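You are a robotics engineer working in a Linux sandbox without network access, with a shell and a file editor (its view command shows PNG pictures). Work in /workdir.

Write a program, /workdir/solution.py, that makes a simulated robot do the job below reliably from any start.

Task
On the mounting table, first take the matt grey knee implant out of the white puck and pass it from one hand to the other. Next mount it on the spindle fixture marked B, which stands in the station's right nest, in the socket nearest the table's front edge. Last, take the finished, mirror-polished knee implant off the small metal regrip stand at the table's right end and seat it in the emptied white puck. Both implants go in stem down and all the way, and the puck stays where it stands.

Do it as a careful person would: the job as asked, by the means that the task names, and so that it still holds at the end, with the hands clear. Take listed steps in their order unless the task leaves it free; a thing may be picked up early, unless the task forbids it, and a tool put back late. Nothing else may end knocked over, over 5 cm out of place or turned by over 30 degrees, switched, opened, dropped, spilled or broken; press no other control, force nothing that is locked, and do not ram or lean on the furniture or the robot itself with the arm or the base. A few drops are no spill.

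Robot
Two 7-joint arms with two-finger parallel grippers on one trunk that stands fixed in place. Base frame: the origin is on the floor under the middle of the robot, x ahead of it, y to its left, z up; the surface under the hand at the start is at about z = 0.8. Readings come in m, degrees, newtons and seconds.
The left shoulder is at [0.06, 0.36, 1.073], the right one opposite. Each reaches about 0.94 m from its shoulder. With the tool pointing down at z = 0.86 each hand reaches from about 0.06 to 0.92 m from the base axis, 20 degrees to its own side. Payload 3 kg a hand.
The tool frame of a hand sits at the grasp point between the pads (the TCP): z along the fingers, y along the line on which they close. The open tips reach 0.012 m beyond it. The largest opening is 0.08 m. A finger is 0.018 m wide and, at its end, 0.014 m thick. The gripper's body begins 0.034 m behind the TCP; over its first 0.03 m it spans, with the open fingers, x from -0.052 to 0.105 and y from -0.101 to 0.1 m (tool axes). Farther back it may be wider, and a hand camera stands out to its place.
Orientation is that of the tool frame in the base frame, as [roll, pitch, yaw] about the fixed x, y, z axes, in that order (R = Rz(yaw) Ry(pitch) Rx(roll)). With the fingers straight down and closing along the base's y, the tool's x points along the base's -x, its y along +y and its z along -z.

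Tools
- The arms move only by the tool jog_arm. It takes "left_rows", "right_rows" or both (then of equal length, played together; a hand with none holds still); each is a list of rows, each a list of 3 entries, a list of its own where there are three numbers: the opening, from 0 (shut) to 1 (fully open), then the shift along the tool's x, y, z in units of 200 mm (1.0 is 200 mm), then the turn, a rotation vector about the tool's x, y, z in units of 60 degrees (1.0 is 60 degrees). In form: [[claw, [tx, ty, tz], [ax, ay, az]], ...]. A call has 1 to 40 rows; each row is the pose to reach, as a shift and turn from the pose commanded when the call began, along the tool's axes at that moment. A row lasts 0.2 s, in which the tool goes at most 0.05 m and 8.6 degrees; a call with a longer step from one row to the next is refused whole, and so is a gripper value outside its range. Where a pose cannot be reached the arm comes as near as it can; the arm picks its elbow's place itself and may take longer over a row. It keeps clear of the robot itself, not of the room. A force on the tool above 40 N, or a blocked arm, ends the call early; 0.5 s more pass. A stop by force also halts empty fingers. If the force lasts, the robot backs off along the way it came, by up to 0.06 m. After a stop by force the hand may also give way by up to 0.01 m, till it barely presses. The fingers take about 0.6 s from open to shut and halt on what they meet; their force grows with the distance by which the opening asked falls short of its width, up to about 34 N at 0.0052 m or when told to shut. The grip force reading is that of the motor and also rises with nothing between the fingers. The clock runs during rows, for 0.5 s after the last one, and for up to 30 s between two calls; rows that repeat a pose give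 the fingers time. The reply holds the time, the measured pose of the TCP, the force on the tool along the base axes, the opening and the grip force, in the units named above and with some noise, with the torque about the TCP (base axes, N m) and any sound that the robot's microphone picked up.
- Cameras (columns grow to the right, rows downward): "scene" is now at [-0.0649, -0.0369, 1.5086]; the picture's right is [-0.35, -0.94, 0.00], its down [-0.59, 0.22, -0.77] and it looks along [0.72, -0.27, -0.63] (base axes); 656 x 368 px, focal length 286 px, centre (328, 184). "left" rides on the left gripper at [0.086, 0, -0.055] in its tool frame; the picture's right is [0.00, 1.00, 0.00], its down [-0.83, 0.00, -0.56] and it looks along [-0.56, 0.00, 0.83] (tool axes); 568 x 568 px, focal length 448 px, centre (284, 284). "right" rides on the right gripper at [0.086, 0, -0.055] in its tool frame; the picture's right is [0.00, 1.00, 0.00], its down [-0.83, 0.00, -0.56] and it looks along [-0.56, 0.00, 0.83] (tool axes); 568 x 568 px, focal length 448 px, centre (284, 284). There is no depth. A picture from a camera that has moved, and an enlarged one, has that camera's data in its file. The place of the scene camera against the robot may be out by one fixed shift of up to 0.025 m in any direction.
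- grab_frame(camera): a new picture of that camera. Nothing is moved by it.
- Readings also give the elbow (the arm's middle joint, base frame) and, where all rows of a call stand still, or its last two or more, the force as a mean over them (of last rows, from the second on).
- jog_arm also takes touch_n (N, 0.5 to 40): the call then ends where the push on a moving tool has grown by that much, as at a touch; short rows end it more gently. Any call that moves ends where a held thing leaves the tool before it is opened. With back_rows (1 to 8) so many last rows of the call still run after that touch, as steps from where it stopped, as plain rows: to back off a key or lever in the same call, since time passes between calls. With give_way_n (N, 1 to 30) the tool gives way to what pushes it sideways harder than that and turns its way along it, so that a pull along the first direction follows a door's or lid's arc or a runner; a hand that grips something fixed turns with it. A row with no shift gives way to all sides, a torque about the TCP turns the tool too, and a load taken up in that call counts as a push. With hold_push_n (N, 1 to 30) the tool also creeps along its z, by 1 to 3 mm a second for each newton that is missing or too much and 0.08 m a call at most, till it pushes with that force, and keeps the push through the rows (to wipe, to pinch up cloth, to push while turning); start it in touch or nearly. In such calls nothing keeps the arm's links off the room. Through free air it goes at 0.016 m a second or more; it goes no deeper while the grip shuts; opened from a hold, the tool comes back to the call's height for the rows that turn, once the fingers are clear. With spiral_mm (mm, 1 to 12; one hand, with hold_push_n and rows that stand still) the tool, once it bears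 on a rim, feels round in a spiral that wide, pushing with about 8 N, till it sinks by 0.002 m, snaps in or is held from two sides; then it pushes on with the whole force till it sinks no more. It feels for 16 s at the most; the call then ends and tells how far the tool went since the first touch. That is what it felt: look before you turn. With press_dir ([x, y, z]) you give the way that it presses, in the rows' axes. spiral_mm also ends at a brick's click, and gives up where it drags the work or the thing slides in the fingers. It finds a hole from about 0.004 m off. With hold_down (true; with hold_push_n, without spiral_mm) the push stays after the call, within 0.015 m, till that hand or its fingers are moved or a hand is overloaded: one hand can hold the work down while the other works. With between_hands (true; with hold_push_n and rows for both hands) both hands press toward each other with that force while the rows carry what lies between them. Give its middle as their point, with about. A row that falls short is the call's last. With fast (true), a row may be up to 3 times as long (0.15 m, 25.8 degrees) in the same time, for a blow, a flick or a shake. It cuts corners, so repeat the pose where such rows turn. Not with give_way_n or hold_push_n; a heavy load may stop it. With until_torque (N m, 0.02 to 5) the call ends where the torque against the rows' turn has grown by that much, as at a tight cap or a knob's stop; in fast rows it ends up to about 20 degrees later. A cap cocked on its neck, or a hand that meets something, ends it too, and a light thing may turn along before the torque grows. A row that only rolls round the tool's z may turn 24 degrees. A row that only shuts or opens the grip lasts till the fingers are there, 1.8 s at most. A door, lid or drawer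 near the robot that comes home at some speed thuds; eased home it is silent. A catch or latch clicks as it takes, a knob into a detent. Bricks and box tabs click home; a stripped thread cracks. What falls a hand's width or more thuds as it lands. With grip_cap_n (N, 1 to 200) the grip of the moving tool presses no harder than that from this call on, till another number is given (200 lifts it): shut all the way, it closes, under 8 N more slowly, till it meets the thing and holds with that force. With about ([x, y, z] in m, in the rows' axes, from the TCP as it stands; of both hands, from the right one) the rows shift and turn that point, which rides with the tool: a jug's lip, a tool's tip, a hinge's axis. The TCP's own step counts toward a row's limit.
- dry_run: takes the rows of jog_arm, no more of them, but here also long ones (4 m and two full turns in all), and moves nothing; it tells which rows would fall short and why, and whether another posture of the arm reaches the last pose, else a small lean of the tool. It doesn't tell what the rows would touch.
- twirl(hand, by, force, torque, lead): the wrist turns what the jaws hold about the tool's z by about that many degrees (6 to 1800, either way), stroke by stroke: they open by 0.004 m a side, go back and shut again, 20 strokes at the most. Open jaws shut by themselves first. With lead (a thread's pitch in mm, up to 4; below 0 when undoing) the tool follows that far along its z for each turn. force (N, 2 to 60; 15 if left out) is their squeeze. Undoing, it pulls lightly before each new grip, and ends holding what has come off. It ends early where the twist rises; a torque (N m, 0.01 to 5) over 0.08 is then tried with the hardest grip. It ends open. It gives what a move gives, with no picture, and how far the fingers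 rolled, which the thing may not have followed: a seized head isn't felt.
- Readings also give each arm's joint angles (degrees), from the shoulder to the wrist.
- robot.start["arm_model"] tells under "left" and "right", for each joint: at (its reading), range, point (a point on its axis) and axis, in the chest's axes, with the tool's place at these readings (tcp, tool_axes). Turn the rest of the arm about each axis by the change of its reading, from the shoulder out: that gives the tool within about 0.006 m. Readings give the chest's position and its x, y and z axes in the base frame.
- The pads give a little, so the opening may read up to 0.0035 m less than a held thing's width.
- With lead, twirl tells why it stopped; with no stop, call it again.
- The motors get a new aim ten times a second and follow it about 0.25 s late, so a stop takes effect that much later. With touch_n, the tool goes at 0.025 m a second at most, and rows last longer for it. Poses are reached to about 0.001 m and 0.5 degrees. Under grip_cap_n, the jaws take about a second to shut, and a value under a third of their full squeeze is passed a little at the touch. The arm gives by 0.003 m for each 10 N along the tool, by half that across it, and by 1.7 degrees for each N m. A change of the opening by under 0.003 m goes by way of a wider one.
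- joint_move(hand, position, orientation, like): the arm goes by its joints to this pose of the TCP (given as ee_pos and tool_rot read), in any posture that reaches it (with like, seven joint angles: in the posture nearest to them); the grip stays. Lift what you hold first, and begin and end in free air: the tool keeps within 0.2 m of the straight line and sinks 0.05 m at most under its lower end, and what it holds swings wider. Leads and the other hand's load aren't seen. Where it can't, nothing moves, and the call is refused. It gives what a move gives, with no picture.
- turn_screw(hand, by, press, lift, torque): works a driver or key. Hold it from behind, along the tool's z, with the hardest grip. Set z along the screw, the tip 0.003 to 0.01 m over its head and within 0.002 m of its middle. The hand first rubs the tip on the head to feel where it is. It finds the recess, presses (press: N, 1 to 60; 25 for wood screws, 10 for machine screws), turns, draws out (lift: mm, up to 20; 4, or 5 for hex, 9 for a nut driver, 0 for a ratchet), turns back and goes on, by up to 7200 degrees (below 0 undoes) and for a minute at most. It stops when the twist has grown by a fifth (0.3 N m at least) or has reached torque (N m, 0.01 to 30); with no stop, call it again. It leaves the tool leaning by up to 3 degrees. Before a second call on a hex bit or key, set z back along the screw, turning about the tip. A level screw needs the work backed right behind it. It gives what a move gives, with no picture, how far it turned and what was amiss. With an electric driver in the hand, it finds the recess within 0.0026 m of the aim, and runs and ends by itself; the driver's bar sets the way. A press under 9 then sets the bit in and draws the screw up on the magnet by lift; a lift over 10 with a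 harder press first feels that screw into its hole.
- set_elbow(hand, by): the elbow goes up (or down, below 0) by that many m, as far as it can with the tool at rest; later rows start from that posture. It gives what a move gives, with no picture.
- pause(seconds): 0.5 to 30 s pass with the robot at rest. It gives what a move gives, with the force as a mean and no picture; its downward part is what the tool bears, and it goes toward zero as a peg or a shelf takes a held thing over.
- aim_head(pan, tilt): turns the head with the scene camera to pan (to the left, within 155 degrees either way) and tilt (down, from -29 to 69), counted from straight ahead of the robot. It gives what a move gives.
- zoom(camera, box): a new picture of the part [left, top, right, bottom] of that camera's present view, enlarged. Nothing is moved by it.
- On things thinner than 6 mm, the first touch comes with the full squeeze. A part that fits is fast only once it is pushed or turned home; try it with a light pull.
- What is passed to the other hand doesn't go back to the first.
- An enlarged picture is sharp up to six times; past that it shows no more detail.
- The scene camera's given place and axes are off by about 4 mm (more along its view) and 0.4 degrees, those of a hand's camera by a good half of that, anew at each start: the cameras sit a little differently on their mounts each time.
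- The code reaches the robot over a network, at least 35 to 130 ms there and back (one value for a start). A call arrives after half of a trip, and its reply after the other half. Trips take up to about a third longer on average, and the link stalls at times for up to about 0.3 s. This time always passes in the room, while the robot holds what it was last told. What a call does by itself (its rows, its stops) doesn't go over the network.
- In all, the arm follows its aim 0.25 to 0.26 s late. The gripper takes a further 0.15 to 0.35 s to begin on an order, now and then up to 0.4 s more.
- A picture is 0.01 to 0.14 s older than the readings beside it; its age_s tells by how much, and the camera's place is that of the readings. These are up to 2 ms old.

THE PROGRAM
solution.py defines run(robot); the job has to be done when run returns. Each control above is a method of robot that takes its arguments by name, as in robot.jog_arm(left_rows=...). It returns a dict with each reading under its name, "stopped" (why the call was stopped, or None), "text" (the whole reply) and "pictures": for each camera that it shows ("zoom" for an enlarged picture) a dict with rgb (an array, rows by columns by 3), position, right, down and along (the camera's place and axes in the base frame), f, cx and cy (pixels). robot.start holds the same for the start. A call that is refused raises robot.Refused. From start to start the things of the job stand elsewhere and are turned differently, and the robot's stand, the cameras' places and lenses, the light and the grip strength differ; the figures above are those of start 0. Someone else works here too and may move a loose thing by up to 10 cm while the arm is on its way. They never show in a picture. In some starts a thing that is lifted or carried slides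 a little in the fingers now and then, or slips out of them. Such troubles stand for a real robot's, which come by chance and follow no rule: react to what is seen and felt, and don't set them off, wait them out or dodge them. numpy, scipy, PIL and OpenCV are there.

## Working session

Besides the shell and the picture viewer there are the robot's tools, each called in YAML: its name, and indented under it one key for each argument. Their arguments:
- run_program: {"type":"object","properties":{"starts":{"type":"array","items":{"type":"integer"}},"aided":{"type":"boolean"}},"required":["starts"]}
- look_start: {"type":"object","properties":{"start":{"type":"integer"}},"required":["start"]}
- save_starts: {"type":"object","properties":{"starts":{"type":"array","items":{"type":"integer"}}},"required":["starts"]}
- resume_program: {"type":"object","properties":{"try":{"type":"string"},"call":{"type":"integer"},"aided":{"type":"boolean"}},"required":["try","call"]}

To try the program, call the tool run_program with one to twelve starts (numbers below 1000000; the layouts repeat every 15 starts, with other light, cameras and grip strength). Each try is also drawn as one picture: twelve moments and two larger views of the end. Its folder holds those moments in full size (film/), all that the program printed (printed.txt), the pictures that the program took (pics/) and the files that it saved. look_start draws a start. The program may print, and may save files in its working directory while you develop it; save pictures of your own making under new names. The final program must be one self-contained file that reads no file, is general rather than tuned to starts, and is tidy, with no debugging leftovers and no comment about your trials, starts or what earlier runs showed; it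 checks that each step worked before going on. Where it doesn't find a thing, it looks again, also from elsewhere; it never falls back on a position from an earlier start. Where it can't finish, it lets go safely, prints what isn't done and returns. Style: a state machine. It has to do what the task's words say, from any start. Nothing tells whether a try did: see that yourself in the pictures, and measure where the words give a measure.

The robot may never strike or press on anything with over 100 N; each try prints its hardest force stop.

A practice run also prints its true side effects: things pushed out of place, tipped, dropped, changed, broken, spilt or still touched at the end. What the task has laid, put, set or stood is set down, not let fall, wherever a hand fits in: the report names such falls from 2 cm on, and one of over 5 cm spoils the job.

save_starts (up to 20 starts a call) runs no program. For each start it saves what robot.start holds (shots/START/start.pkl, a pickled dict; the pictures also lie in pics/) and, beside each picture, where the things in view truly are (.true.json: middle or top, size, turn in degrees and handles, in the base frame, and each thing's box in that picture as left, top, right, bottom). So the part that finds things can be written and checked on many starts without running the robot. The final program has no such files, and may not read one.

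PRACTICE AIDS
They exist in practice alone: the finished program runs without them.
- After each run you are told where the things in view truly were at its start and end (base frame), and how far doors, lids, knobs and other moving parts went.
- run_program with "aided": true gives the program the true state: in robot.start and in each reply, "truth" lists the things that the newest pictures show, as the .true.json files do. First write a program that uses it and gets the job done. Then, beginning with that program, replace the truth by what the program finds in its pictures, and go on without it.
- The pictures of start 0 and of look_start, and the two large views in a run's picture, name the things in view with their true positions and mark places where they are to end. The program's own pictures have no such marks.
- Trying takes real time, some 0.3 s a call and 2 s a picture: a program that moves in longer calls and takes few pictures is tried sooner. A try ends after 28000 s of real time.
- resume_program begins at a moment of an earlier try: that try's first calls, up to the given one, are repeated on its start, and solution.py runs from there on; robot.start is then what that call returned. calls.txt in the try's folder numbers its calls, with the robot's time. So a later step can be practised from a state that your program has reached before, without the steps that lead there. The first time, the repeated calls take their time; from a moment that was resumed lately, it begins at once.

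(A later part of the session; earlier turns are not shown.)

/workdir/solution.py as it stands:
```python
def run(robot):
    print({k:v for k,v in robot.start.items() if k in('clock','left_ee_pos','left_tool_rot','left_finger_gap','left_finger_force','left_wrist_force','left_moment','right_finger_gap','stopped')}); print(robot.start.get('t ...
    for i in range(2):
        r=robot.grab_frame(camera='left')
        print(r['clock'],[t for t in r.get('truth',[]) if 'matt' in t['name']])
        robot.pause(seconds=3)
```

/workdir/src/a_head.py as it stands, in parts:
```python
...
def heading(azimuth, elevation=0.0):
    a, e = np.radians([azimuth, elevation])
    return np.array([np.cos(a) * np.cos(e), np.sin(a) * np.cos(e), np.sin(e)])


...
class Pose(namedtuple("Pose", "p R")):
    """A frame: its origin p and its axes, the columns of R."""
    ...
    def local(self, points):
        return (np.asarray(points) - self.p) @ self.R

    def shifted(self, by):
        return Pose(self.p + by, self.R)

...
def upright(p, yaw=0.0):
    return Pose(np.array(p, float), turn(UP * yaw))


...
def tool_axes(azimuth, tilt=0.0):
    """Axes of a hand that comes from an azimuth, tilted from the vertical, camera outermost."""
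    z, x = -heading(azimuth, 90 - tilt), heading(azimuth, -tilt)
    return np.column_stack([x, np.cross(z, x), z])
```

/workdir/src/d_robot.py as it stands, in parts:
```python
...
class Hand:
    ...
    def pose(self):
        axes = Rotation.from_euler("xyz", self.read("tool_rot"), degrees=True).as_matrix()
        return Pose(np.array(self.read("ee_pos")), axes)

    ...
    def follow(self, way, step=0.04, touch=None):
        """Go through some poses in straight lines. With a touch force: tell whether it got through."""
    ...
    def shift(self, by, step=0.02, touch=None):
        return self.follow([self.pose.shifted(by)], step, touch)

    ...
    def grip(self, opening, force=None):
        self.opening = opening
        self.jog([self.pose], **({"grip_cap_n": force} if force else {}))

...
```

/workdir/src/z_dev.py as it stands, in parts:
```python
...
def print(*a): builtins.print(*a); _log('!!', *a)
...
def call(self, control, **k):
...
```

resume_program:
  try: "040_start2012"
  call: 43
  aided: true

```text
start 2012: the program crashed; ended at 87 s after 1 calls; force stops 0; side effects: casting is still touched; picture: runs/042_start2012/film.png
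truly, at the start (base frame, m): matt knee implant middle [0.578, -0.3, 0.859], turned -90.0 degrees; fixture B socket 1 top [0.795, -0.01, 1.03], turned -110.0 degrees; polished knee implant middle [0.645, -0.65, 1.029], turned -30.0 degrees; white puck socket top [0.578, -0.3, 0.82], turned -90.0 degrees
truly, at the end (base frame, m): matt knee implant middle [0.626, 0.019, 1.069], turned -100.0 degrees; fixture B socket 1 top [0.795, -0.01, 1.03], turned -110.0 degrees; white puck socket top [0.578, -0.3, 0.82], turned -90.0 degrees; spindle fixture middle [0.85, -0.01, 1.19], turned -90.0 degrees; right turning nest middle [0.85, -0.01, 0.959], turned to -0.0 degrees (shut 0.0, open 360.0); catch tray middle [0.743, -0.02, 0.807], turned -90.0 degrees; left turning nest middle [0.85, 0.31, 0.959], turned to 0.0 degrees (shut 0.0, open 360.0); catch tray middle [0.743, 0.3, 0.807], turned -90.0 degrees; spindle fixture middle [0.85, 0.31, 1.19], turned -90.0 degrees; carrier puck middle [0.578, -0.3, 0.823], turned -90.0 degrees
truly, parts that move: right turning nest turns from 0 (shut) to 360 (open) degrees: -0 at the start, -0 to -0 on the way, -0 at the end; left turning nest turns from 0 (shut) to 360 (open) degrees: 0 at the start, 0 to 0 on the way, 0 at the end
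{'stopped': None, 'clock': 87.2, 'left_ee_pos': [0.6234, 0.0191, 1.0541], 'left_tool_rot': [-179.7, 85.1, 171.3], 'left_wrist_force': [0.2, 0.8, 0.3], 'left_moment': [-0.01, 0.0, 0.01], 'left_finger_gap': 0.0112, 'left_finger_force': 43.7, 'right_finger_gap': 0.08}
int angles: [-0.1, 18.2, 8.1, 86.9, 35.7, 63.8, -79.8]
right_elbow: [0.2342, -0.3503, 1.3467]
right joints allow a turn about the tool's z of: [200.0, -130.0]
chest position: [-0.0002, 0.0002, 1.073]
chest axes: [[1.0, 0.0, -0.0001], [0.0, 1.0, 0.0], [0.0001, 0.0, 1.0]]
head pan, tilt: [-14.9, 38.0]
Traceback (most recent call last):
  File "solution.py", line 5, in run
    print(r['clock'],[t for t in r.get('truth',[]) if 'matt' in t['name']])
          ~^^^^^^^^^
KeyError: 'clock'
```

```bash
cd /workdir && cat src/[a-e]_*.py > solution.py && cat >> solution.py <<'E'

def run(robot):
    robot.start['pictures']={c:robot.grab_frame(camera=c)['pictures'][c] for c in ('left','right')}
    job=Job(robot);left=job.left;left.opening=0.0
    def show():
        r=robot.grab_frame(camera='left');t=[t for t in r.get('truth',[]) if 'matt' in t['name']]
        q=job.rig.readings
        print(q['clock'],left.pose.p,q['left_finger_gap'],q['left_finger_force'],q['left_wrist_force'],q['left_moment'],[(x['centre'],x['yaw'],x['tilt'],(left.pose.local(x['centre'])*1000).round(1)) for x in t])
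    show()
    print(job.rig.call('pause',seconds=2)['text'])
    p=left.pose
    left.follow([p.shifted(0.042*UP)],0.03);show()
    for i in range(4):
        left.shift(-0.04*heading(171.3),0.03);show()
E
```

```text
(no output)
```

resume_program:
  try: "040_start2012"
  call: 43
  aided: true

```text
start 2012: the program ran to its end; ended at 98 s after 14 calls; force stops 0; side effects: casting is still touched; picture: runs/043_start2012/film.png
truly, at the start (base frame, m): matt knee implant middle [0.578, -0.3, 0.859], turned -90.0 degrees; fixture B socket 1 top [0.795, -0.01, 1.03], turned -110.0 degrees; polished knee implant middle [0.645, -0.65, 1.029], turned -30.0 degrees; white puck socket top [0.578, -0.3, 0.82], turned -90.0 degrees
truly, at the end (base frame, m): matt knee implant middle [0.784, -0.005, 1.112], turned -100.0 degrees; fixture B socket 1 top [0.795, -0.01, 1.03], turned -110.0 degrees; white puck socket top [0.578, -0.3, 0.82], turned -90.0 degrees; spindle fixture middle [0.85, -0.01, 1.19], turned -90.0 degrees; right turning nest middle [0.85, -0.01, 0.959], turned to -0.0 degrees (shut 0.0, open 360.0); catch tray middle [0.743, -0.02, 0.807], turned -90.0 degrees; spindle fixture middle [0.85, 0.31, 1.19], turned -90.0 degrees; left turning nest middle [0.85, 0.31, 0.959], turned to 0.0 degrees (shut 0.0, open 360.0); carrier puck middle [0.578, -0.3, 0.823], turned -90.0 degrees; catch tray middle [0.743, 0.3, 0.807], turned -90.0 degrees
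truly, parts that move: right turning nest turns from 0 (shut) to 360 (open) degrees: -0 at the start, -0 to -0 on the way, -0 at the end; left turning nest turns from 0 (shut) to 360 (open) degrees: 0 at the start, 0 to 0 on the way, 0 at the end
87.2 [0.6234 0.0191 1.0541] 0.0112 43.7 [0.2, 0.8, 0.3] [-0.01, 0.0, 0.01] [([0.626, 0.019, 1.069], -100.0, 0, array([-15.1,   0.3,   1.3]))]
clock: 90.2
left_ee_pos: [0.6234, 0.0191, 1.0541]
left_tool_rot: [-179.7, 85.1, 171.3]
left_wrist_force: [-0.9, -0.1, -0.5]
left_mean force: [0.04, -0.03, 0.16]
left_moment: [0.0, 0.01, 0.01]
left_finger_gap: 0.0112
left_finger_force: 43.8
left_joint angles: [108.0, 41.6, -78.5, 120.2, -142.9, 24.9, -170.2]
left_elbow: [0.0666, 0.1222, 1.2989]
right_ee_pos: [0.7459, -0.1871, 1.1736]
right_tool_rot: [179.8, 37.5, -106.0]
right_wrist_force: [0.8, 0.2, -0.6]
right_mean force: [-0.01, 0.18, 0.11]
right_moment: [0.0, 0.01, -0.02]
right_finger_gap: 0.08
right_finger_force: 0.0
right_joint angles: [-0.1, 18.2, 8.1, 86.9, 35.7, 63.7, -79.8]
right_elbow: [0.2342, -0.3503, 1.3467]
chest position: [-0.0002, 0.0002, 1.073]
chest axes: [[1.0, 0.0, -0.0001], [0.0, 1.0, 0.0], [0.0001, 0.0, 1.0]]
head pan, tilt: [-14.9, 38.0]
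91.6 [0.6233 0.0192 1.0958] 0.0112 44.2 [0.0, -0.5, -2.9] [0.01, -0.02, 0.0] [([0.626, 0.018, 1.111], -100.0, 0, array([-15.4,  -0.8,   1.5]))]
93.2 [0.6626 0.0134 1.0957] 0.0112 43.9 [-0.9, 0.6, -3.5] [0.0, 0.01, 0.04] [([0.666, 0.013, 1.111], -100.0, 0, array([-15.5,   0.1,   2.1]))]
94.8 [0.7021 0.0068 1.0961] 0.0112 43.4 [-0.2, 0.7, -2.7] [0.01, -0.01, -0.02] [([0.705, 0.006, 1.111], -100.0, 0, array([-15.1,  -0.3,   1.7]))]
96.3 [7.4100e-01 9.0000e-04 1.0959e+00] 0.0112 44.3 [0.0, -0.2, -3.1] [0.01, -0.02, 0.02] [([0.744, 0.001, 1.111], -100.0, 0, array([-15.3,   0.6,   1.6]))]
97.8 [ 0.7811 -0.0045  1.0963] 0.0112 44.3 [0.3, 0.2, -3.1] [0.01, 0.02, -0.01] [([0.784, -0.005, 1.112], -100.0, 0, array([-15.9,  -0.1,   1.6]))]
```

resume_program:
  try: "040_start2012"
  call: 44
  aided: true

```text
start 2012: the program crashed; ended at 98 s after 11 calls; force stops 0; side effects: fixture b was pushed out of place; fixture b is still touched; casting is still touched; picture: runs/044_start2012/film.png
truly, at the start (base frame, m): matt knee implant middle [0.578, -0.3, 0.859], turned -90.0 degrees; fixture B socket 1 top [0.795, -0.01, 1.03], turned -110.0 degrees; polished knee implant middle [0.645, -0.65, 1.029], turned -30.0 degrees; white puck socket top [0.578, -0.3, 0.82], turned -90.0 degrees
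truly, at the end (base frame, m): matt knee implant middle [0.857, -0.018, 1.155], turned -90.0 degrees; fixture B socket 1 top [0.811, -0.012, 1.059], turned -110.0 degrees; white puck socket top [0.578, -0.3, 0.82], turned -90.0 degrees; spindle fixture middle [0.902, -0.018, 1.2], turned -90.0 degrees; right turning nest middle [0.85, -0.01, 0.959], turned to 0.1 degrees (shut 0.0, open 360.0); spindle fixture middle [0.85, 0.31, 1.19], turned -90.0 degrees; catch tray middle [0.743, -0.02, 0.807], turned -90.0 degrees; left turning nest middle [0.85, 0.31, 0.959], turned to 0.0 degrees (shut 0.0, open 360.0); carrier puck middle [0.578, -0.3, 0.823], turned -90.0 degrees
truly, parts that move: right turning nest turns from 0 (shut) to 360 (open) degrees: -0 at the start, -0 to 0.1 on the way, 0.1 at the end; left turning nest turns from 0 (shut) to 360 (open) degrees: 0 at the start, 0 to 0 on the way, 0 at the end
89.7 [ 0.7808 -0.0081  1.0992] 0.0112 43.7 [0.2, 0.8, -2.8] [-0.01, 0.0, 0.01] [([0.784, -0.008, 1.114], -100.0, 1, array([-15. ,   0.6,   2. ]))]
clock: 92.8
left_ee_pos: [0.7808, -0.008, 1.0992]
left_tool_rot: [179.6, 85.6, 170.4]
left_wrist_force: [0.2, -0.1, -2.2]
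left_mean force: [-0.02, 0.06, -3.01]
left_moment: [-0.02, 0.03, 0.01]
left_finger_gap: 0.0112
left_finger_force: 43.6
left_joint angles: [73.7, 51.5, -63.7, 81.1, -142.7, 10.0, -171.2]
left_elbow: [0.2056, 0.1202, 1.2419]
right_ee_pos: [0.7459, -0.1871, 1.1736]
right_tool_rot: [179.8, 37.5, -106.0]
right_wrist_force: [0.0, 0.9, 0.5]
right_mean force: [0.01, 0.06, -0.12]
right_moment: [0.0, 0.03, 0.04]
right_finger_gap: 0.08
right_finger_force: 0.0
right_joint angles: [-0.1, 18.2, 8.1, 86.9, 35.7, 63.7, -79.8]
right_elbow: [0.2342, -0.3503, 1.3467]
chest position: [-0.0002, 0.0002, 1.073]
chest axes: [[1.0, 0.0, -0.0001], [0.0, 1.0, 0.0], [0.0001, 0.0, 1.0]]
head pan, tilt: [-14.9, 38.0]
94.2 [ 0.7808 -0.0069  1.1398] 0.0112 43.8 [-2.9, 1.1, -5.7] [-0.09, -0.04, 0.04] [([0.784, -0.007, 1.155], -99.0, 1, array([-15.4,   0.4,   2. ]))]
95.7 [ 0.8169 -0.0142  1.1365] 0.0112 43.5 [-13.0, 5.5, -12.4] [-0.21, -0.59, 0.07] [([0.819, -0.015, 1.152], -91.0, 7, array([-15.6,  -0.5,   1.1]))]
97.3 [ 0.854  -0.0176  1.1397] 0.0112 43.8 [-12.6, 6.5, -3.5] [0.2, 0.96, -0.04] [([0.856, -0.018, 1.155], -90.0, 4, array([-15.4,  -0.1,   0.4]))]
Traceback (most recent call last):
  File "solution.py", line 1084, in run
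    left.shift(-0.04*heading(171.3),0.03);show()
    ~~~~~~~~~~^^^^^^^^^^^^^^^^^^^^^^^^^^^
  File "solution.py", line 565, in shift
    return self.follow([self.pose.shifted(by)], step, touch)
           ~~~~~~~~~~~^^^^^^^^^^^^^^^^^^^^^^^^^^^^^^^^^^^^^^
  File "solution.py", line 553, in follow
    require(distance < 10 * MM and angle < 4, f"the {self.side} hand fell short of its aim")
    ~~~~~~~^^^^^^^^^^^^^^^^^^^^^^^^^^^^^^^^^^^^^^^^^^^^^^^^^^^^^^^^^^^^^^^^^^^^^^^^^^^^^^^^^
  File "solution.py", line 453, in require
    raise Trouble(complaint)
<run_path>.Trouble: the left hand fell short of its aim
```

```bash
cd /workdir && cat > solution.py <<'E'
def run(robot):
    print({k:v for k,v in robot.start.items() if k in('clock','left_ee_pos','left_tool_rot','left_finger_gap','left_finger_force','left_wrist_force','left_moment','right_finger_gap','stopped')})
    robot.grab_frame(camera='left')
E
ls runs/040_start2012/film runs/040_start123456/film; cat runs/044_start2012/calls.txt | sed -n 1,60p | tr '\n' ';'
```

```text
runs/040_start123456/film:
00_0s.png
01_9s.png
02_23s.png
03_29s.png
04_40s.png
05_56s.png
06_68s.png
07_79s.png
08_94s.png
09_102s.png
10_116s.png
11_124s.png

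runs/040_start2012/film:
00_0s.png
01_9s.png
02_23s.png
03_29s.png
04_39s.png
05_55s.png
06_69s.png
07_81s.png
08_95s.png
09_103s.png
10_118s.png
11_126s.png
1 3.8 s jog_arm;2 3.8 s grab_frame;3 5.6 s jog_arm;4 5.7 s grab_frame;5 7.6 s jog_arm;6 8.9 s aim_head;7 9.0 s grab_frame;8 13.3 s jog_arm;9 13.4 s zoom;10 16.2 s jog_arm;11 16.3 s zoom;12 22.8 s jog_arm;13 27.7 s joint_move;14 28.9 s jog_arm;15 30.5 s jog_arm;16 31.6 s aim_head;17 31.7 s grab_frame;18 39.2 s jog_arm;19 39.3 s grab_frame;20 43.0 s jog_arm;21 43.1 s grab_frame;22 48.8 s jog_arm;23 48.9 s grab_frame;24 50.6 s jog_arm;25 53.2 s jog_arm;26 53.3 s grab_frame;27 54.9 s jog_arm;28 56.1 s jog_arm;29 57.9 s jog_arm;30 59.4 s jog_arm;31 61.6 s jog_arm;32 61.9 s grab_frame;33 66.5 s jog_arm;34 68.5 s jog_arm;35 68.6 s grab_frame;36 71.3 s jog_arm;37 74.1 s jog_arm;38 75.3 s jog_arm;39 77.0 s jog_arm;40 78.6 s jog_arm;41 80.8 s jog_arm;42 85.0 s jog_arm;43 87.2 s jog_arm;44 89.7 s jog_arm;45 89.8 s grab_frame;46 90.0 s grab_frame;47 90.2 s grab_frame;48 92.8 s pause;49 94.2 s jog_arm;50 94.3 s grab_frame;51 95.7 s jog_arm;52 95.8 s grab_frame;53 97.3 s jog_arm;54 97.4 s grab_frame;55 98.3 s jog_arm;
```

resume_program:
  try: "040_start2012"
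  call: 47
  aided: false

```text
start 2012: the program ran to its end; ended at 94 s after 1 calls; force stops 0; side effects: casting is still touched; picture: runs/045_start2012/film.png
truly, at the start (base frame, m): matt knee implant middle [0.578, -0.3, 0.859], turned -90.0 degrees; fixture B socket 1 top [0.795, -0.01, 1.03], turned -110.0 degrees; polished knee implant middle [0.645, -0.65, 1.029], turned -30.0 degrees; white puck socket top [0.578, -0.3, 0.82], turned -90.0 degrees
truly, at the end (base frame, m): matt knee implant middle [0.786, -0.008, 1.114], turned -99.0 degrees; fixture B socket 1 top [0.795, -0.01, 1.03], turned -110.0 degrees; white puck socket top [0.578, -0.3, 0.82], turned -90.0 degrees; spindle fixture middle [0.85, -0.01, 1.19], turned -90.0 degrees; right turning nest middle [0.85, -0.01, 0.959], turned to -0.0 degrees (shut 0.0, open 360.0); catch tray middle [0.743, -0.02, 0.807], turned -90.0 degrees; spindle fixture middle [0.85, 0.31, 1.19], turned -90.0 degrees; left turning nest middle [0.85, 0.31, 0.959], turned to 0.0 degrees (shut 0.0, open 360.0); carrier puck middle [0.578, -0.3, 0.823], turned -90.0 degrees; catch tray middle [0.743, 0.3, 0.807], turned -90.0 degrees
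truly, parts that move: right turning nest turns from 0 (shut) to 360 (open) degrees: -0 at the start, -0 to -0 on the way, -0 at the end; left turning nest turns from 0 (shut) to 360 (open) degrees: 0 at the start, 0 to 0 on the way, 0 at the end
{'stopped': None, 'clock': 94.2, 'left_ee_pos': [0.7831, -0.0076, 1.0985], 'left_tool_rot': [179.6, 85.5, 170.9], 'left_wrist_force': [0.2, 0.8, -2.8], 'left_moment': [-0.01, 0.0, 0.01], 'left_finger_gap': 0.0112, 'left_finger_force': 43.7, 'right_finger_gap': 0.08}
```

resume_program:
  try: "040_start123456"
  call: 44
  aided: false

```text
start 123456: the program ran to its end; ended at 90 s after 1 calls; force stops 0; side effects: casting is still touched; picture: runs/046_start123456/film.png
truly, at the start (base frame, m): matt knee implant middle [0.552, -0.25, 0.859], turned -90.0 degrees; fixture B socket 1 top [0.745, 0.04, 1.03], turned -110.0 degrees; polished knee implant middle [0.595, -0.6, 1.029], turned -30.0 degrees; white puck socket top [0.552, -0.25, 0.82], turned -90.0 degrees
truly, at the end (base frame, m): matt knee implant middle [0.727, 0.041, 1.089], turned -93.0 degrees; fixture B socket 1 top [0.745, 0.04, 1.03], turned -110.0 degrees; white puck socket top [0.552, -0.25, 0.82], turned -90.0 degrees; spindle fixture middle [0.8, 0.04, 1.19], turned -90.0 degrees; right turning nest middle [0.8, 0.04, 0.959], turned to -0.0 degrees (shut 0.0, open 360.0); catch tray middle [0.717, 0.03, 0.807], turned -90.0 degrees; spindle fixture middle [0.8, 0.36, 1.19], turned -90.0 degrees; left turning nest middle [0.8, 0.36, 0.959], turned to 0.0 degrees (shut 0.0, open 360.0); carrier puck middle [0.552, -0.25, 0.823], turned -90.0 degrees; catch tray middle [0.717, 0.35, 0.807], turned -90.0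 degrees
truly, parts that move: right turning nest turns from 0 (shut) to 360 (open) degrees: -0 at the start, -0 to -0 on the way, -0 at the end; left turning nest turns from 0 (shut) to 360 (open) degrees: 0 at the start, 0 to 0 on the way, 0 at the end; middle table drawer slides from 0 (shut) to 380 (open) mm: 0 at the start, 0 to 0 on the way, 0 at the end; right table drawer slides from 0 (shut) to 380 (open) mm: 0 at the start, 0 to 0 on the way, 0 at the end
{'stopped': None, 'clock': 89.7, 'left_ee_pos': [0.7327, 0.0406, 1.0979], 'left_tool_rot': [-178.9, 85.0, 177.9], 'left_wrist_force': [0.4, 0.3, -3.3], 'left_moment': [0.02, 0.0, -0.02], 'left_finger_gap': 0.0119, 'left_finger_force': 22.7, 'right_finger_gap': 0.0795}
```

```bash
cd /workdir && cat src/[a-e]_*.py > solution.py && cat >> solution.py <<'E'

def run(robot):
    robot.start['pictures']={c:robot.grab_frame(camera=c)['pictures'][c] for c in ('left','right')}
    job=Job(robot);left=job.left;left.opening=0.0
    def show():
        r=robot.grab_frame(camera='left');t=[t for t in r.get('truth',[]) if 'matt' in t['name']]
        q=job.rig.readings
        print(q['clock'],left.pose.p,q['left_finger_gap'],q['left_finger_force'],q['left_wrist_force'],q['left_moment'],[(x['centre'],x['yaw'],x['tilt'],(left.pose.local(x['centre'])*1000).round(1)) for x in t],q.get('heard'))
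    show()
    if left.pose.p[0]>0.6: return
    for i in range(2):
        left.shift(0.021*UP,0.03);show()
    for i in range(4):
        left.shift(-0.035*heading(177),0.03);show()
    for i in range(2):
        left.shift(0.07*heading(177),0.03);show()
    for i in range(2):
        left.shift(-0.07*heading(177),0.03);show()
E
```

```text
(no output)
```

resume_program:
  try: "040_start123456"
  call: 43
  aided: true

```text
start 123456: the program ran to its end; ended at 102 s after 23 calls; force stops 0; side effects: casting is still touched; picture: runs/047_start123456/film.png
truly, at the start (base frame, m): matt knee implant middle [0.552, -0.25, 0.859], turned -90.0 degrees; fixture B socket 1 top [0.745, 0.04, 1.03], turned -110.0 degrees; polished knee implant middle [0.595, -0.6, 1.029], turned -30.0 degrees; white puck socket top [0.552, -0.25, 0.82], turned -90.0 degrees
truly, at the end (base frame, m): matt knee implant middle [0.708, 0.041, 1.088], turned -93.0 degrees; fixture B socket 1 top [0.745, 0.04, 1.03], turned -110.0 degrees; polished knee implant middle [0.595, -0.6, 1.029], turned -30.0 degrees; white puck socket top [0.552, -0.25, 0.82], turned -90.0 degrees; spindle fixture middle [0.8, 0.04, 1.19], turned -90.0 degrees; right turning nest middle [0.8, 0.04, 0.959], turned to -0.0 degrees (shut 0.0, open 360.0); catch tray middle [0.717, 0.03, 0.807], turned -90.0 degrees; spindle fixture middle [0.8, 0.36, 1.19], turned -90.0 degrees; left turning nest middle [0.8, 0.36, 0.959], turned to 0.0 degrees (shut 0.0, open 360.0); carrier puck middle [0.552, -0.25, 0.823], turned -90.0 degrees; catch tray middle [0.717, 0.35, 0.807], turned -90.0 degrees
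truly, parts that move: right turning nest turns from 0 (shut) to 360 (open) degrees: -0 at the start, -0 to -0 on the way, -0 at the end; left turning nest turns from 0 (shut) to 360 (open) degrees: 0 at the start, 0 to 0 on the way, 0 at the end; middle table drawer slides from 0 (shut) to 380 (open) mm: 0 at the start, 0 to 0 on the way, 0 at the end; right table drawer slides from 0 (shut) to 380 (open) mm: 0 at the start, 0 to 0 on the way, 0 at the end
87.1 [0.5735 0.0486 1.0548] 0.0119 22.7 [0.4, 0.3, -0.2] [0.02, 0.0, -0.02] [([0.568, 0.049, 1.046], -93.0, 70, array([ 9.2,  0.1, -4.7]))] None
88.6 [0.5738 0.0489 1.0765] 0.0119 22.4 [0.8, 0.0, -3.4] [0.02, 0.02, 0.03] [([0.568, 0.049, 1.068], -93.0, 70, array([ 9. , -0.2, -5. ]))] None
89.9 [0.5735 0.0485 1.0972] 0.0119 23.6 [-0.1, 0.2, -1.8] [0.01, 0.08, 0.0] [([0.567, 0.049, 1.089], -93.0, 70, array([ 8.7,  0.1, -5.8]))] None
91.3 [0.6089 0.0473 1.0972] 0.0119 22.9 [0.1, -0.6, -2.8] [0.0, 0.04, -0.04] [([0.603, 0.048, 1.089], -93.0, 70, array([ 8.7,  0.4, -5.2]))] None
92.7 [0.6434 0.0454 1.0975] 0.0119 23.2 [0.2, 0.7, -3.7] [0.0, -0.01, 0.0] [([0.637, 0.046, 1.089], -93.0, 70, array([ 9. ,  0.2, -5.7]))] None
94.1 [0.6782 0.0433 1.0964] 0.0119 23.1 [0.4, -0.4, -2.6] [0.0, 0.04, -0.03] [([0.672, 0.044, 1.088], -93.0, 70, array([ 8.9,  0.4, -5.5]))] None
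95.6 [0.7137 0.0418 1.0962] 0.0119 23.1 [0.7, -0.7, -2.5] [0.01, 0.01, 0.01] [([0.708, 0.042, 1.088], -93.0, 70, array([ 8.7, -0.1, -5. ]))] None
97.2 [0.6434 0.0453 1.0967] 0.0119 23.4 [-0.5, 0.4, -2.9] [0.01, 0.01, -0.01] [([0.638, 0.046, 1.088], -93.0, 70, array([ 9.1,  0.4, -4.7]))] None
98.8 [0.5738 0.0489 1.0968] 0.0119 23.2 [0.1, 0.7, -3.2] [0.0, 0.03, -0.03] [([0.568, 0.049, 1.088], -93.0, 70, array([ 9.3, -0.2, -5. ]))] None
100.4 [0.6441 0.0452 1.0966] 0.0119 23.0 [-1.0, -0.6, -2.8] [0.0, 0.03, 0.01] [([0.638, 0.046, 1.088], -93.0, 70, array([ 9.1,  0.5, -5.4]))] None
102.0 [0.7142 0.041  1.0964] 0.0119 22.5 [0.7, -0.1, -2.8] [0.04, 0.04, 0.03] [([0.708, 0.041, 1.088], -93.0, 70, array([ 8.9, -0.3, -5.4]))] None
```

resume_program:
  try: "040_start123456"
  call: 44
  aided: true

```text
start 123456: the program ran to its end; ended at 90 s after 3 calls; force stops 0; side effects: casting is still touched; picture: runs/048_start123456/film.png
truly, at the start (base frame, m): matt knee implant middle [0.552, -0.25, 0.859], turned -90.0 degrees; fixture B socket 1 top [0.745, 0.04, 1.03], turned -110.0 degrees; polished knee implant middle [0.595, -0.6, 1.029], turned -30.0 degrees; white puck socket top [0.552, -0.25, 0.82], turned -90.0 degrees
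truly, at the end (base frame, m): matt knee implant middle [0.727, 0.041, 1.089], turned -93.0 degrees; fixture B socket 1 top [0.745, 0.04, 1.03], turned -110.0 degrees; white puck socket top [0.552, -0.25, 0.82], turned -90.0 degrees; spindle fixture middle [0.8, 0.04, 1.19], turned -90.0 degrees; right turning nest middle [0.8, 0.04, 0.959], turned to -0.0 degrees (shut 0.0, open 360.0); catch tray middle [0.717, 0.03, 0.807], turned -90.0 degrees; spindle fixture middle [0.8, 0.36, 1.19], turned -90.0 degrees; left turning nest middle [0.8, 0.36, 0.959], turned to 0.0 degrees (shut 0.0, open 360.0); carrier puck middle [0.552, -0.25, 0.823], turned -90.0 degrees; catch tray middle [0.717, 0.35, 0.807], turned -90.0 degrees
truly, parts that move: right turning nest turns from 0 (shut) to 360 (open) degrees: -0 at the start, -0 to -0 on the way, -0 at the end; left turning nest turns from 0 (shut) to 360 (open) degrees: 0 at the start, 0 to 0 on the way, 0 at the end
89.7 [0.7327 0.0406 1.0979] 0.0119 22.7 [0.4, 0.3, -3.3] [0.02, 0.0, -0.02] [([0.727, 0.041, 1.089], -93.0, 70, array([ 9.4,  0.1, -4.9]))] None
```

```bash
cd /workdir && cat > solution.py <<'E'
def run(robot):
    print({k:v for k,v in robot.start.items() if k in('clock','left_ee_pos','right_ee_pos','left_finger_gap','left_finger_force','left_wrist_force','right_wrist_force','left_moment','right_finger_gap','right_finger_force','stopped','heard')})
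    robot.grab_frame(camera='left')
    r=robot.grab_frame(camera='right')
    print([(t['centre'],t['yaw'],t['tilt']) for t in r['truth'] if 'matt' in t['name']])
E
```

```text
(no output)
```

resume_program:
  try: "040_start123456"
  call: 38
  aided: true

```text
start 123456: the program ran to its end; ended at 76 s after 2 calls; force stops 0; side effects: casting is still touched; picture: runs/049_start123456/film.png
truly, at the start (base frame, m): matt knee implant middle [0.552, -0.25, 0.859], turned -90.0 degrees; fixture B socket 1 top [0.745, 0.04, 1.03], turned -110.0 degrees; polished knee implant middle [0.595, -0.6, 1.029], turned -30.0 degrees; white puck socket top [0.552, -0.25, 0.82], turned -90.0 degrees
truly, at the end (base frame, m): matt knee implant middle [0.575, 0.049, 1.069], turned -93.0 degrees; fixture B socket 1 top [0.745, 0.04, 1.03], turned -110.0 degrees; white puck socket top [0.552, -0.25, 0.82], turned -90.0 degrees; right turning nest middle [0.8, 0.04, 0.959], turned to -0.0 degrees (shut 0.0, open 360.0); spindle fixture middle [0.8, 0.04, 1.19], turned -90.0 degrees; catch tray middle [0.717, 0.03, 0.807], turned -90.0 degrees; carrier puck middle [0.552, -0.25, 0.823], turned -90.0 degrees; left turning nest middle [0.8, 0.36, 0.959], turned to 0.0 degrees (shut 0.0, open 360.0); spindle fixture middle [0.8, 0.36, 1.19], turned -90.0 degrees
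truly, parts that move: right turning nest turns from 0 (shut) to 360 (open) degrees: -0 at the start, -0 to -0 on the way, -0 at the end; left turning nest turns from 0 (shut) to 360 (open) degrees: 0 at the start, 0 to 0 on the way, 0 at the end; middle table drawer slides from 0 (shut) to 380 (open) mm: 0 at the start, 0 to 0 on the way, 0 at the end; right table drawer slides from 0 (shut) to 380 (open) mm: 0 at the start, 0 to 0 on the way, 0 at the end
{'stopped': None, 'clock': 75.8, 'left_ee_pos': [0.5733, 0.0487, 1.0552], 'left_wrist_force': [0.0, 0.9, -0.2], 'left_moment': [0.0, -0.04, -0.03], 'left_finger_gap': 0.0116, 'left_finger_force': 22.7, 'right_ee_pos': [0.5752, 0.0487, 1.0919], 'right_wrist_force': [0.4, -0.8, -2.6], 'right_finger_gap': 0.0445, 'right_finger_force': 3.5}
[([0.575, 0.049, 1.069], -93.0, 0)]
```

resume_program:
  try: "040_start123456"
  call: 39
  aided: true

```text
start 123456: the program ran to its end; ended at 77 s after 2 calls; force stops 0; side effects: casting is still touched; picture: runs/050_start123456/film.png
truly, at the start (base frame, m): matt knee implant middle [0.552, -0.25, 0.859], turned -90.0 degrees; fixture B socket 1 top [0.745, 0.04, 1.03], turned -110.0 degrees; polished knee implant middle [0.595, -0.6, 1.029], turned -30.0 degrees; white puck socket top [0.552, -0.25, 0.82], turned -90.0 degrees
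truly, at the end (base frame, m): matt knee implant middle [0.575, 0.048, 1.069], turned -93.0 degrees; fixture B socket 1 top [0.745, 0.04, 1.03], turned -110.0 degrees; white puck socket top [0.552, -0.25, 0.82], turned -90.0 degrees; right turning nest middle [0.8, 0.04, 0.959], turned to -0.0 degrees (shut 0.0, open 360.0); spindle fixture middle [0.8, 0.04, 1.19], turned -90.0 degrees; catch tray middle [0.717, 0.03, 0.807], turned -90.0 degrees; carrier puck middle [0.552, -0.25, 0.823], turned -90.0 degrees; left turning nest middle [0.8, 0.36, 0.959], turned to 0.0 degrees (shut 0.0, open 360.0); spindle fixture middle [0.8, 0.36, 1.19], turned -90.0 degrees
truly, parts that move: right turning nest turns from 0 (shut) to 360 (open) degrees: -0 at the start, -0 to -0 on the way, -0 at the end; left turning nest turns from 0 (shut) to 360 (open) degrees: 0 at the start, 0 to 0 on the way, 0 at the end
{'stopped': None, 'clock': 77.1, 'left_ee_pos': [0.5734, 0.0486, 1.0548], 'left_wrist_force': [0.4, 0.3, -0.2], 'left_moment': [0.02, -0.03, -0.02], 'left_finger_gap': 0.0116, 'left_finger_force': 22.7, 'right_ee_pos': [0.5752, 0.0487, 1.0921], 'right_wrist_force': [0.0, -0.2, -0.1], 'right_finger_gap': 0.0795, 'right_finger_force': 0.1}
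[([0.575, 0.048, 1.069], -93.0, 0)]
```

resume_program:
  try: "040_start123456"
  call: 40
  aided: true

```text
start 123456: the program ran to its end; ended at 79 s after 2 calls; force stops 0; side effects: casting is still touched; picture: runs/051_start123456/film.png
truly, at the start (base frame, m): matt knee implant middle [0.552, -0.25, 0.859], turned -90.0 degrees; fixture B socket 1 top [0.745, 0.04, 1.03], turned -110.0 degrees; polished knee implant middle [0.595, -0.6, 1.029], turned -30.0 degrees; white puck socket top [0.552, -0.25, 0.82], turned -90.0 degrees
truly, at the end (base frame, m): matt knee implant middle [0.575, 0.048, 1.069], turned -93.0 degrees; fixture B socket 1 top [0.745, 0.04, 1.03], turned -110.0 degrees; white puck socket top [0.552, -0.25, 0.82], turned -90.0 degrees; spindle fixture middle [0.8, 0.04, 1.19], turned -90.0 degrees; right turning nest middle [0.8, 0.04, 0.959], turned to -0.0 degrees (shut 0.0, open 360.0); catch tray middle [0.717, 0.03, 0.807], turned -90.0 degrees; carrier puck middle [0.552, -0.25, 0.823], turned -90.0 degrees; spindle fixture middle [0.8, 0.36, 1.19], turned -90.0 degrees; left turning nest middle [0.8, 0.36, 0.959], turned to 0.0 degrees (shut 0.0, open 360.0)
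truly, parts that move: right turning nest turns from 0 (shut) to 360 (open) degrees: -0 at the start, -0 to -0 on the way, -0 at the end; left turning nest turns from 0 (shut) to 360 (open) degrees: 0 at the start, 0 to 0 on the way, 0 at the end
{'stopped': None, 'clock': 78.7, 'left_ee_pos': [0.5734, 0.0486, 1.0548], 'left_wrist_force': [0.4, 0.3, -0.2], 'left_moment': [0.02, -0.03, -0.02], 'left_finger_gap': 0.0116, 'left_finger_force': 22.7, 'right_ee_pos': [0.5741, 0.0497, 1.1474], 'right_wrist_force': [0.0, -0.2, -0.1], 'right_finger_gap': 0.0795, 'right_finger_force': 0.1}
[([0.575, 0.048, 1.069], -93.0, 0)]
```

resume_program:
  try: "040_start123456"
  call: 41
  aided: true

```text
start 123456: the program ran to its end; ended at 81 s after 2 calls; force stops 0; side effects: casting is still touched; picture: runs/052_start123456/film.png
truly, at the start (base frame, m): matt knee implant middle [0.552, -0.25, 0.859], turned -90.0 degrees; fixture B socket 1 top [0.745, 0.04, 1.03], turned -110.0 degrees; polished knee implant middle [0.595, -0.6, 1.029], turned -30.0 degrees; white puck socket top [0.552, -0.25, 0.82], turned -90.0 degrees
truly, at the end (base frame, m): matt knee implant middle [0.575, 0.048, 1.069], turned -93.0 degrees; fixture B socket 1 top [0.745, 0.04, 1.03], turned -110.0 degrees; polished knee implant middle [0.595, -0.6, 1.029], turned -30.0 degrees; white puck socket top [0.552, -0.25, 0.82], turned -90.0 degrees; right turning nest middle [0.8, 0.04, 0.959], turned to -0.0 degrees (shut 0.0, open 360.0); spindle fixture middle [0.8, 0.04, 1.19], turned -90.0 degrees; catch tray middle [0.717, 0.03, 0.807], turned -90.0 degrees; carrier puck middle [0.552, -0.25, 0.823], turned -90.0 degrees; left turning nest middle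 [0.8, 0.36, 0.959], turned to 0.0 degrees (shut 0.0, open 360.0); spindle fixture middle [0.8, 0.36, 1.19], turned -90.0 degrees
truly, parts that move: right turning nest turns from 0 (shut) to 360 (open) degrees: -0 at the start, -0 to -0 on the way, -0 at the end; left turning nest turns from 0 (shut) to 360 (open) degrees: 0 at the start, 0 to 0 on the way, 0 at the end
{'stopped': None, 'clock': 80.8, 'left_ee_pos': [0.5734, 0.0485, 1.0548], 'left_wrist_force': [0.4, 0.3, -0.2], 'left_moment': [0.02, -0.03, -0.02], 'left_finger_gap': 0.0116, 'left_finger_force': 22.7, 'right_ee_pos': [0.5547, -0.1502, 1.1734], 'right_wrist_force': [0.0, -0.2, -0.1], 'right_finger_gap': 0.0795, 'right_finger_force': 0.1}
[([0.575, 0.048, 1.069], -93.0, 0)]
```

resume_program:
  try: "040_start123456"
  call: 42
  aided: true

```text
start 123456: the program ran to its end; ended at 85 s after 2 calls; force stops 0; side effects: casting is still touched; picture: runs/053_start123456/film.png
truly, at the start (base frame, m): matt knee implant middle [0.552, -0.25, 0.859], turned -90.0 degrees; fixture B socket 1 top [0.745, 0.04, 1.03], turned -110.0 degrees; polished knee implant middle [0.595, -0.6, 1.029], turned -30.0 degrees; white puck socket top [0.552, -0.25, 0.82], turned -90.0 degrees
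truly, at the end (base frame, m): matt knee implant middle [0.575, 0.049, 1.069], turned -93.0 degrees; fixture B socket 1 top [0.745, 0.04, 1.03], turned -110.0 degrees; polished knee implant middle [0.595, -0.6, 1.029], turned -30.0 degrees; white puck socket top [0.552, -0.25, 0.82], turned -90.0 degrees; right turning nest middle [0.8, 0.04, 0.959], turned to -0.0 degrees (shut 0.0, open 360.0); spindle fixture middle [0.8, 0.04, 1.19], turned -90.0 degrees; catch tray middle [0.717, 0.03, 0.807], turned -90.0 degrees; carrier puck middle [0.552, -0.25, 0.823], turned -90.0 degrees; left turning nest middle [0.8, 0.36, 0.959], turned to 0.0 degrees (shut 0.0, open 360.0); spindle fixture middle [0.8, 0.36, 1.19], turned -90.0 degrees; catch tray middle [0.717, 0.35, 0.807], turned -90.0 degrees
truly, parts that move: right turning nest turns from 0 (shut) to 360 (open) degrees: -0 at the start, -0 to -0 on the way, -0 at the end; left turning nest turns from 0 (shut) to 360 (open) degrees: 0 at the start, 0 to 0 on the way, 0 at the end
{'stopped': None, 'clock': 85.0, 'left_ee_pos': [0.5734, 0.0487, 1.0548], 'left_wrist_force': [0.4, 0.3, -0.2], 'left_moment': [0.02, -0.04, -0.02], 'left_finger_gap': 0.0116, 'left_finger_force': 22.7, 'right_ee_pos': [0.5555, -0.1503, 1.1716], 'right_wrist_force': [0.0, -0.2, -0.1], 'right_finger_gap': 0.0795, 'right_finger_force': 0.1}
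[([0.575, 0.049, 1.069], -93.0, 0)]
```

```bash
cd /workdir && cp final_v1.py solution.py && python3 -c "
import cv2,numpy as np
r='runs/040_start123456/pics/'
a=[cv2.resize(cv2.imread(r+i+'.png'),(640,640),interpolation=cv2.INTER_CUBIC) for i in ('010_zoom','013_zoom')]
b=[cv2.resize(cv2.imread(i),(640,640),interpolation=cv2.INTER_CUBIC) for i in ('runs/053_start123456/pics/'+sorted(__import__('os').listdir('runs/053_start123456/pics'))[-1],r+'058_zoom.png')]
cv2.imwrite('tmp/o.png',np.vstack([np.hstack(a),np.hstack(b)]))"; cat vt.py
```

```text
import glob,json,time,pickle,sys
from util import load
for f in ('a_head','b_models','c_vision'): exec(open('/workdir/src/%s.py'%f).read())
np.set_printoptions(precision=2,suppress=True,linewidth=170)
def V(f,off=(0,0,0)):
    p=load(f);v=View(p,np.array(off,float));v.rgb=p['rgb'];v.name=f;return v
def draw(v,items,zoom=1.0,crop=None,edges=False):
    im=v.rgb[...,::-1].copy()
    if edges: im=np.dstack([np.clip(np.hypot(*v.edges.transpose(2,0,1))*255,0,255).astype(np.uint8)]*3)
    o=np.zeros(2)
    if crop is not None:
        c,size=crop;uv=v.project(c);h=v.f*size/2/v.camera.local(c)[2];o=uv-h;zoom=zoom/(2*h)
        n=int(round(2*h*zoom));im=cv2.warpAffine(im,np.array([[zoom,0,-o[0]*zoom],[0,zoom,-o[1]*zoom]]),(n,n),flags=cv2.INTER_CUBIC)
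    else:
        im=cv2.warpAffine(im,np.array([[zoom,0,0],[0,zoom,0]],float),tuple((v.size*zoom).astype(int)),flags=cv2.INTER_CUBIC)
    cols=[(0,0,255),(0,255,0),(255,128,0),(0,255,255)]
    for k,it in enumerate(items):
        m,pose=it[:2];P,T=m.edges(pose,v.camera.p,it[2] if len(it)>2 else ())
        for u in (v.project(pose.place(P))-o)*zoom:
            if np.abs(u).max()<5000: cv2.circle(im,tuple(np.round(u*16).astype(int)),18,cols[k%4],-1,cv2.LINE_AA,4)
    cv2.putText(im,v.name[-30:],(3,12),0,0.4,(0,255,255),1)
    return im
def sheet(ims,cols,out='tmp/a.png'):
    h=max(i.shape[0] for i in ims);w=max(i.shape[1] for i in ims);rows=-(-len(ims)//cols)
    S=np.zeros((rows*h,cols*w,3),np.uint8)
    for k,i in enumerate(ims): S[k//cols*h:k//cols*h+i.shape[0],k%cols*w:k%cols*w+i.shape[1]]=i
    cv2.imwrite(out,S)
```

View /workdir/tmp/o.png

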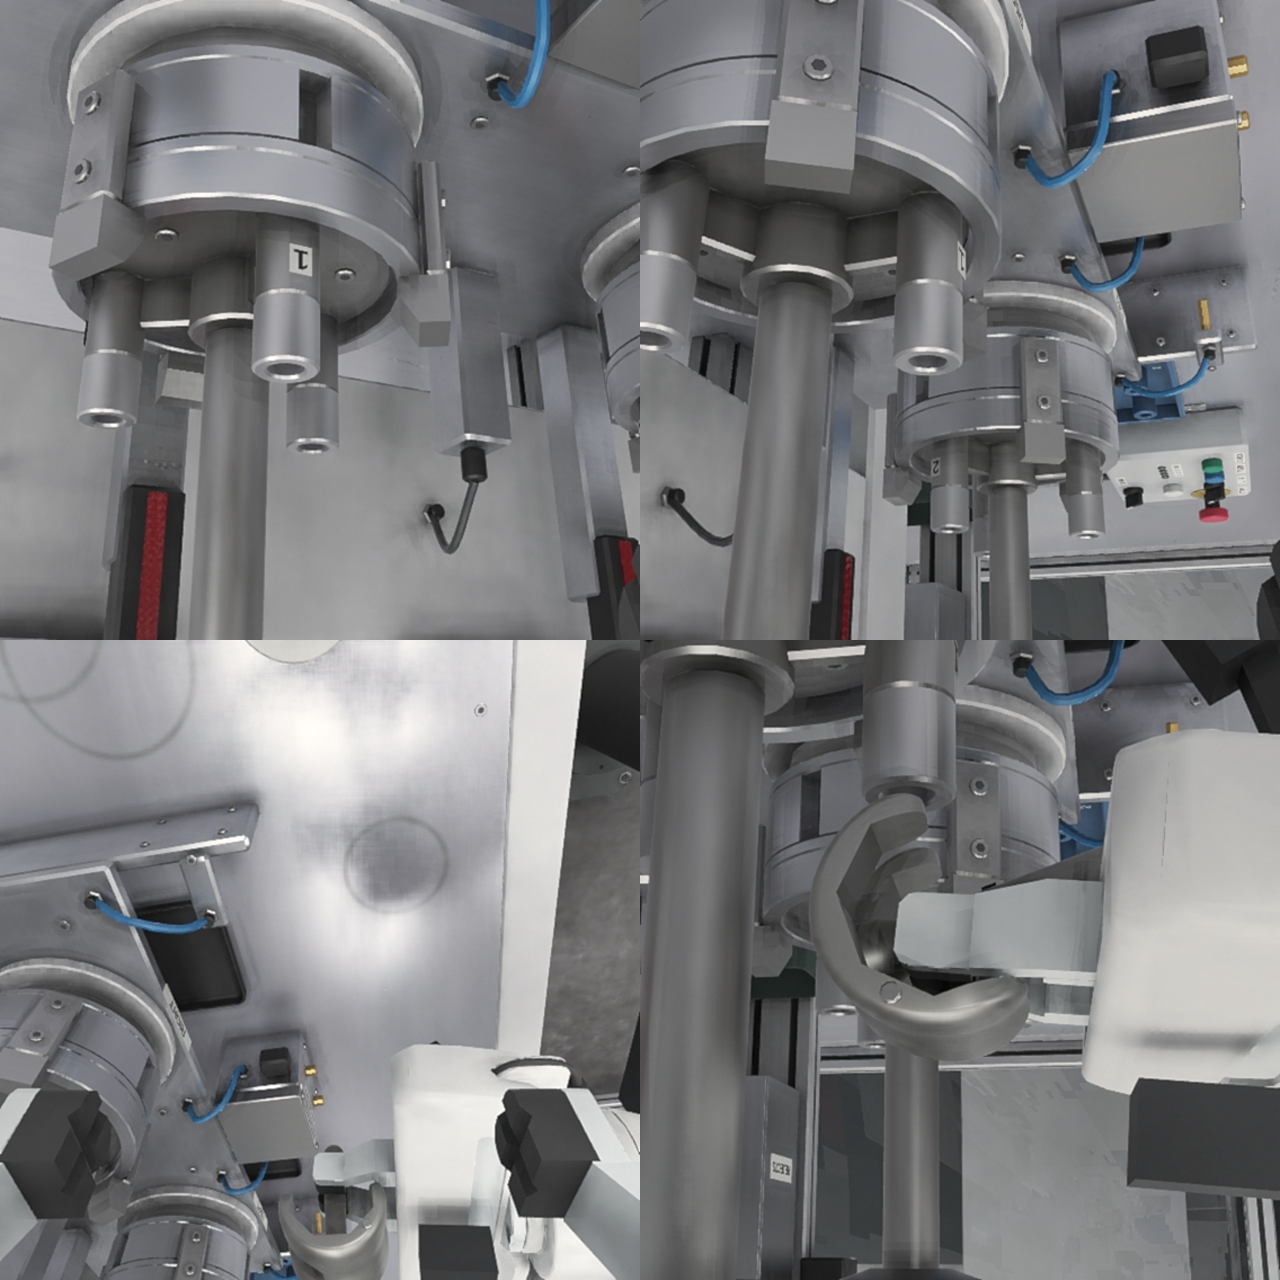

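```bash
cd /workdir && cat > tmp/exp1.py <<'E'

def run(robot):
    robot.start['pictures']={c:robot.grab_frame(camera=c)['pictures'][c] for c in ('left','right')}
    job=Job(robot);left=job.left;left.opening=0.0
    job.socket=upright([0.745,0.04,1.03]);F=job.front
    def show(tag=''):
        r=job.rig.call('zoom',camera='right',box=[164,164,404,404]);t=[t for t in r.get('truth',[]) if 'matt' in t['name']]
        q=job.rig.readings
        print(tag,q['clock'],((left.pose.p-job.socket.p)*1000).round(1),q['left_finger_gap'],q['left_finger_force'],q['left_wrist_force'],[(x['yaw'],x['tilt'],(left.pose.local(x['centre'])*1000).round(1)) for x in t],q.get('heard'),q['stopped'])
    def at(back,h): return Pose(job.socket.p+(26+h)*MM*UP+back*MM*heading(F),tool_axes(F,90))
    show()
    left.follow([at(26,40)],0.01);show()
    left.follow([at(26,30)],0.002,touch=3);show()
    left.grip(0.0,1);show('slack')
    for h in range(24,-19,-6):
        if not left.follow([at(26,h)],0.002,touch=8): show('touch');break
        show()
    left.grip(0.0,200);show('tight')
    left.follow([at(30,43)],0.005);show()
E
cat src/[a-e]_*.py tmp/exp1.py > solution.py
```

```text
(no output)
```

resume_program:
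  try: "040_start123456"
  call: 44
  aided: true

```text
start 123456: the program ran to its end; ended at 106 s after 21 calls; force stops 0; side effects: casting is still touched; picture: runs/054_start123456/film.png
truly, at the start (base frame, m): matt knee implant middle [0.552, -0.25, 0.859], turned -90.0 degrees; fixture B socket 1 top [0.745, 0.04, 1.03], turned -110.0 degrees; polished knee implant middle [0.595, -0.6, 1.029], turned -30.0 degrees; white puck socket top [0.552, -0.25, 0.82], turned -90.0 degrees
truly, at the end (base frame, m): matt knee implant middle [0.704, 0.043, 1.095], turned -93.0 degrees; fixture B socket 1 top [0.745, 0.04, 1.03], turned -110.0 degrees; polished knee implant middle [0.595, -0.6, 1.029], turned -30.0 degrees; white puck socket top [0.552, -0.25, 0.82], turned -90.0 degrees; spindle fixture middle [0.8, 0.04, 1.19], turned -90.0 degrees; right turning nest middle [0.8, 0.04, 0.959], turned to 0.1 degrees (shut 0.0, open 360.0); catch tray middle [0.717, 0.03, 0.807], turned -90.0 degrees; spindle fixture middle [0.8, 0.36, 1.19], turned -90.0 degrees; left turning nest middle [0.8, 0.36, 0.959], turned to 0.0 degrees (shut 0.0, open 360.0); carrier puck middle [0.552, -0.25, 0.823], turned -90.0 degrees; catch tray middle [0.717, 0.35, 0.807], turned -90.0 degrees
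truly, parts that move: right turning nest turns from 0 (shut) to 360 (open) degrees: -0 at the start, -0 to 0.1 on the way, 0.1 at the end; left turning nest turns from 0 (shut) to 360 (open) degrees: 0 at the start, 0 to 0 on the way, 0 at the end
 89.7 [-12.3   0.6  67.9] 0.0119 22.7 [0.4, 0.3, -3.2] [(-93.0, 70, array([ 9.4,  0.1, -4.9]))] None None
 91.4 [-25.9   1.   65.7] 0.0119 22.8 [-0.1, -0.6, -2.7] [(-93.0, 65, array([ 8.7, -0.3, -5.1]))] None None
 93.4 [-25.7   1.4  56.1] 0.0119 23.0 [0.7, 0.0, -3.2] [(-93.0, 65, array([ 9.1,  0.3, -5.4]))] None None
slack 94.8 [-25.6   1.4  56.6] 0.0122 2.7 [0.4, 0.5, -2.2] [(-93.0, 65, array([ 9.6,  0.3, -5.5]))] None None
 96.6 [-26.9   2.2  50.3] 0.0122 2.8 [-2.5, 0.7, 3.0] [(-94.0, 63, array([ 8.3,  0.5, -6.1]))] None None
 98.4 [-25.9   1.4  44.3] 0.0122 3.2 [-2.7, -0.2, 1.2] [(-93.0, 55, array([  6.3,  -0.1, -11.1]))] None None
 100.2 [-26.8   1.5  37.4] 0.0122 2.6 [-3.0, 0.5, -1.2] [(-93.0, 51, array([  5.4,  -0.2, -12.2]))] None None
touch 101.6 [-27.    1.3  34.3] 0.0122 2.8 [-3.7, 0.3, -3.1] [(-93.0, 49, array([  4.4,  -0.1, -13. ]))] None None
tight 102.9 [-27.1   1.1  34.1] 0.0121 23.0 [-6.6, 2.6, -1.9] [(-93.0, 49, array([  5.1,   0.3, -12.9]))] None None
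 105.5 [-27.2   2.1  69.7] 0.0118 23.0 [0.6, 0.5, -3.1] [(-93.0, 49, array([  4.7,   0.1, -13.8]))] None None
```

```bash
cd /workdir && cat > zs.py <<'E'
import sys,glob,cv2,numpy as np
fs=sorted(glob.glob('runs/%s*/pics/*%s.png'%(sys.argv[1],sys.argv[2])));s=int(sys.argv[3]);c=int(sys.argv[4])
if len(sys.argv)>5: fs=eval('fs['+sys.argv[5]+']')
ims=[cv2.resize(cv2.imread(f),(s,s),interpolation=cv2.INTER_AREA)[::-1,::-1] for f in fs]
ims+= [np.zeros_like(ims[0])]*(-len(ims)%c)
cv2.imwrite('tmp/o.png',np.vstack([np.hstack(ims[i:i+c]) for i in range(0,len(ims),c)]));print(len(fs))
E
python3 zs.py 054 zoom 440 3 '-7:-1'
```

```text
6
```

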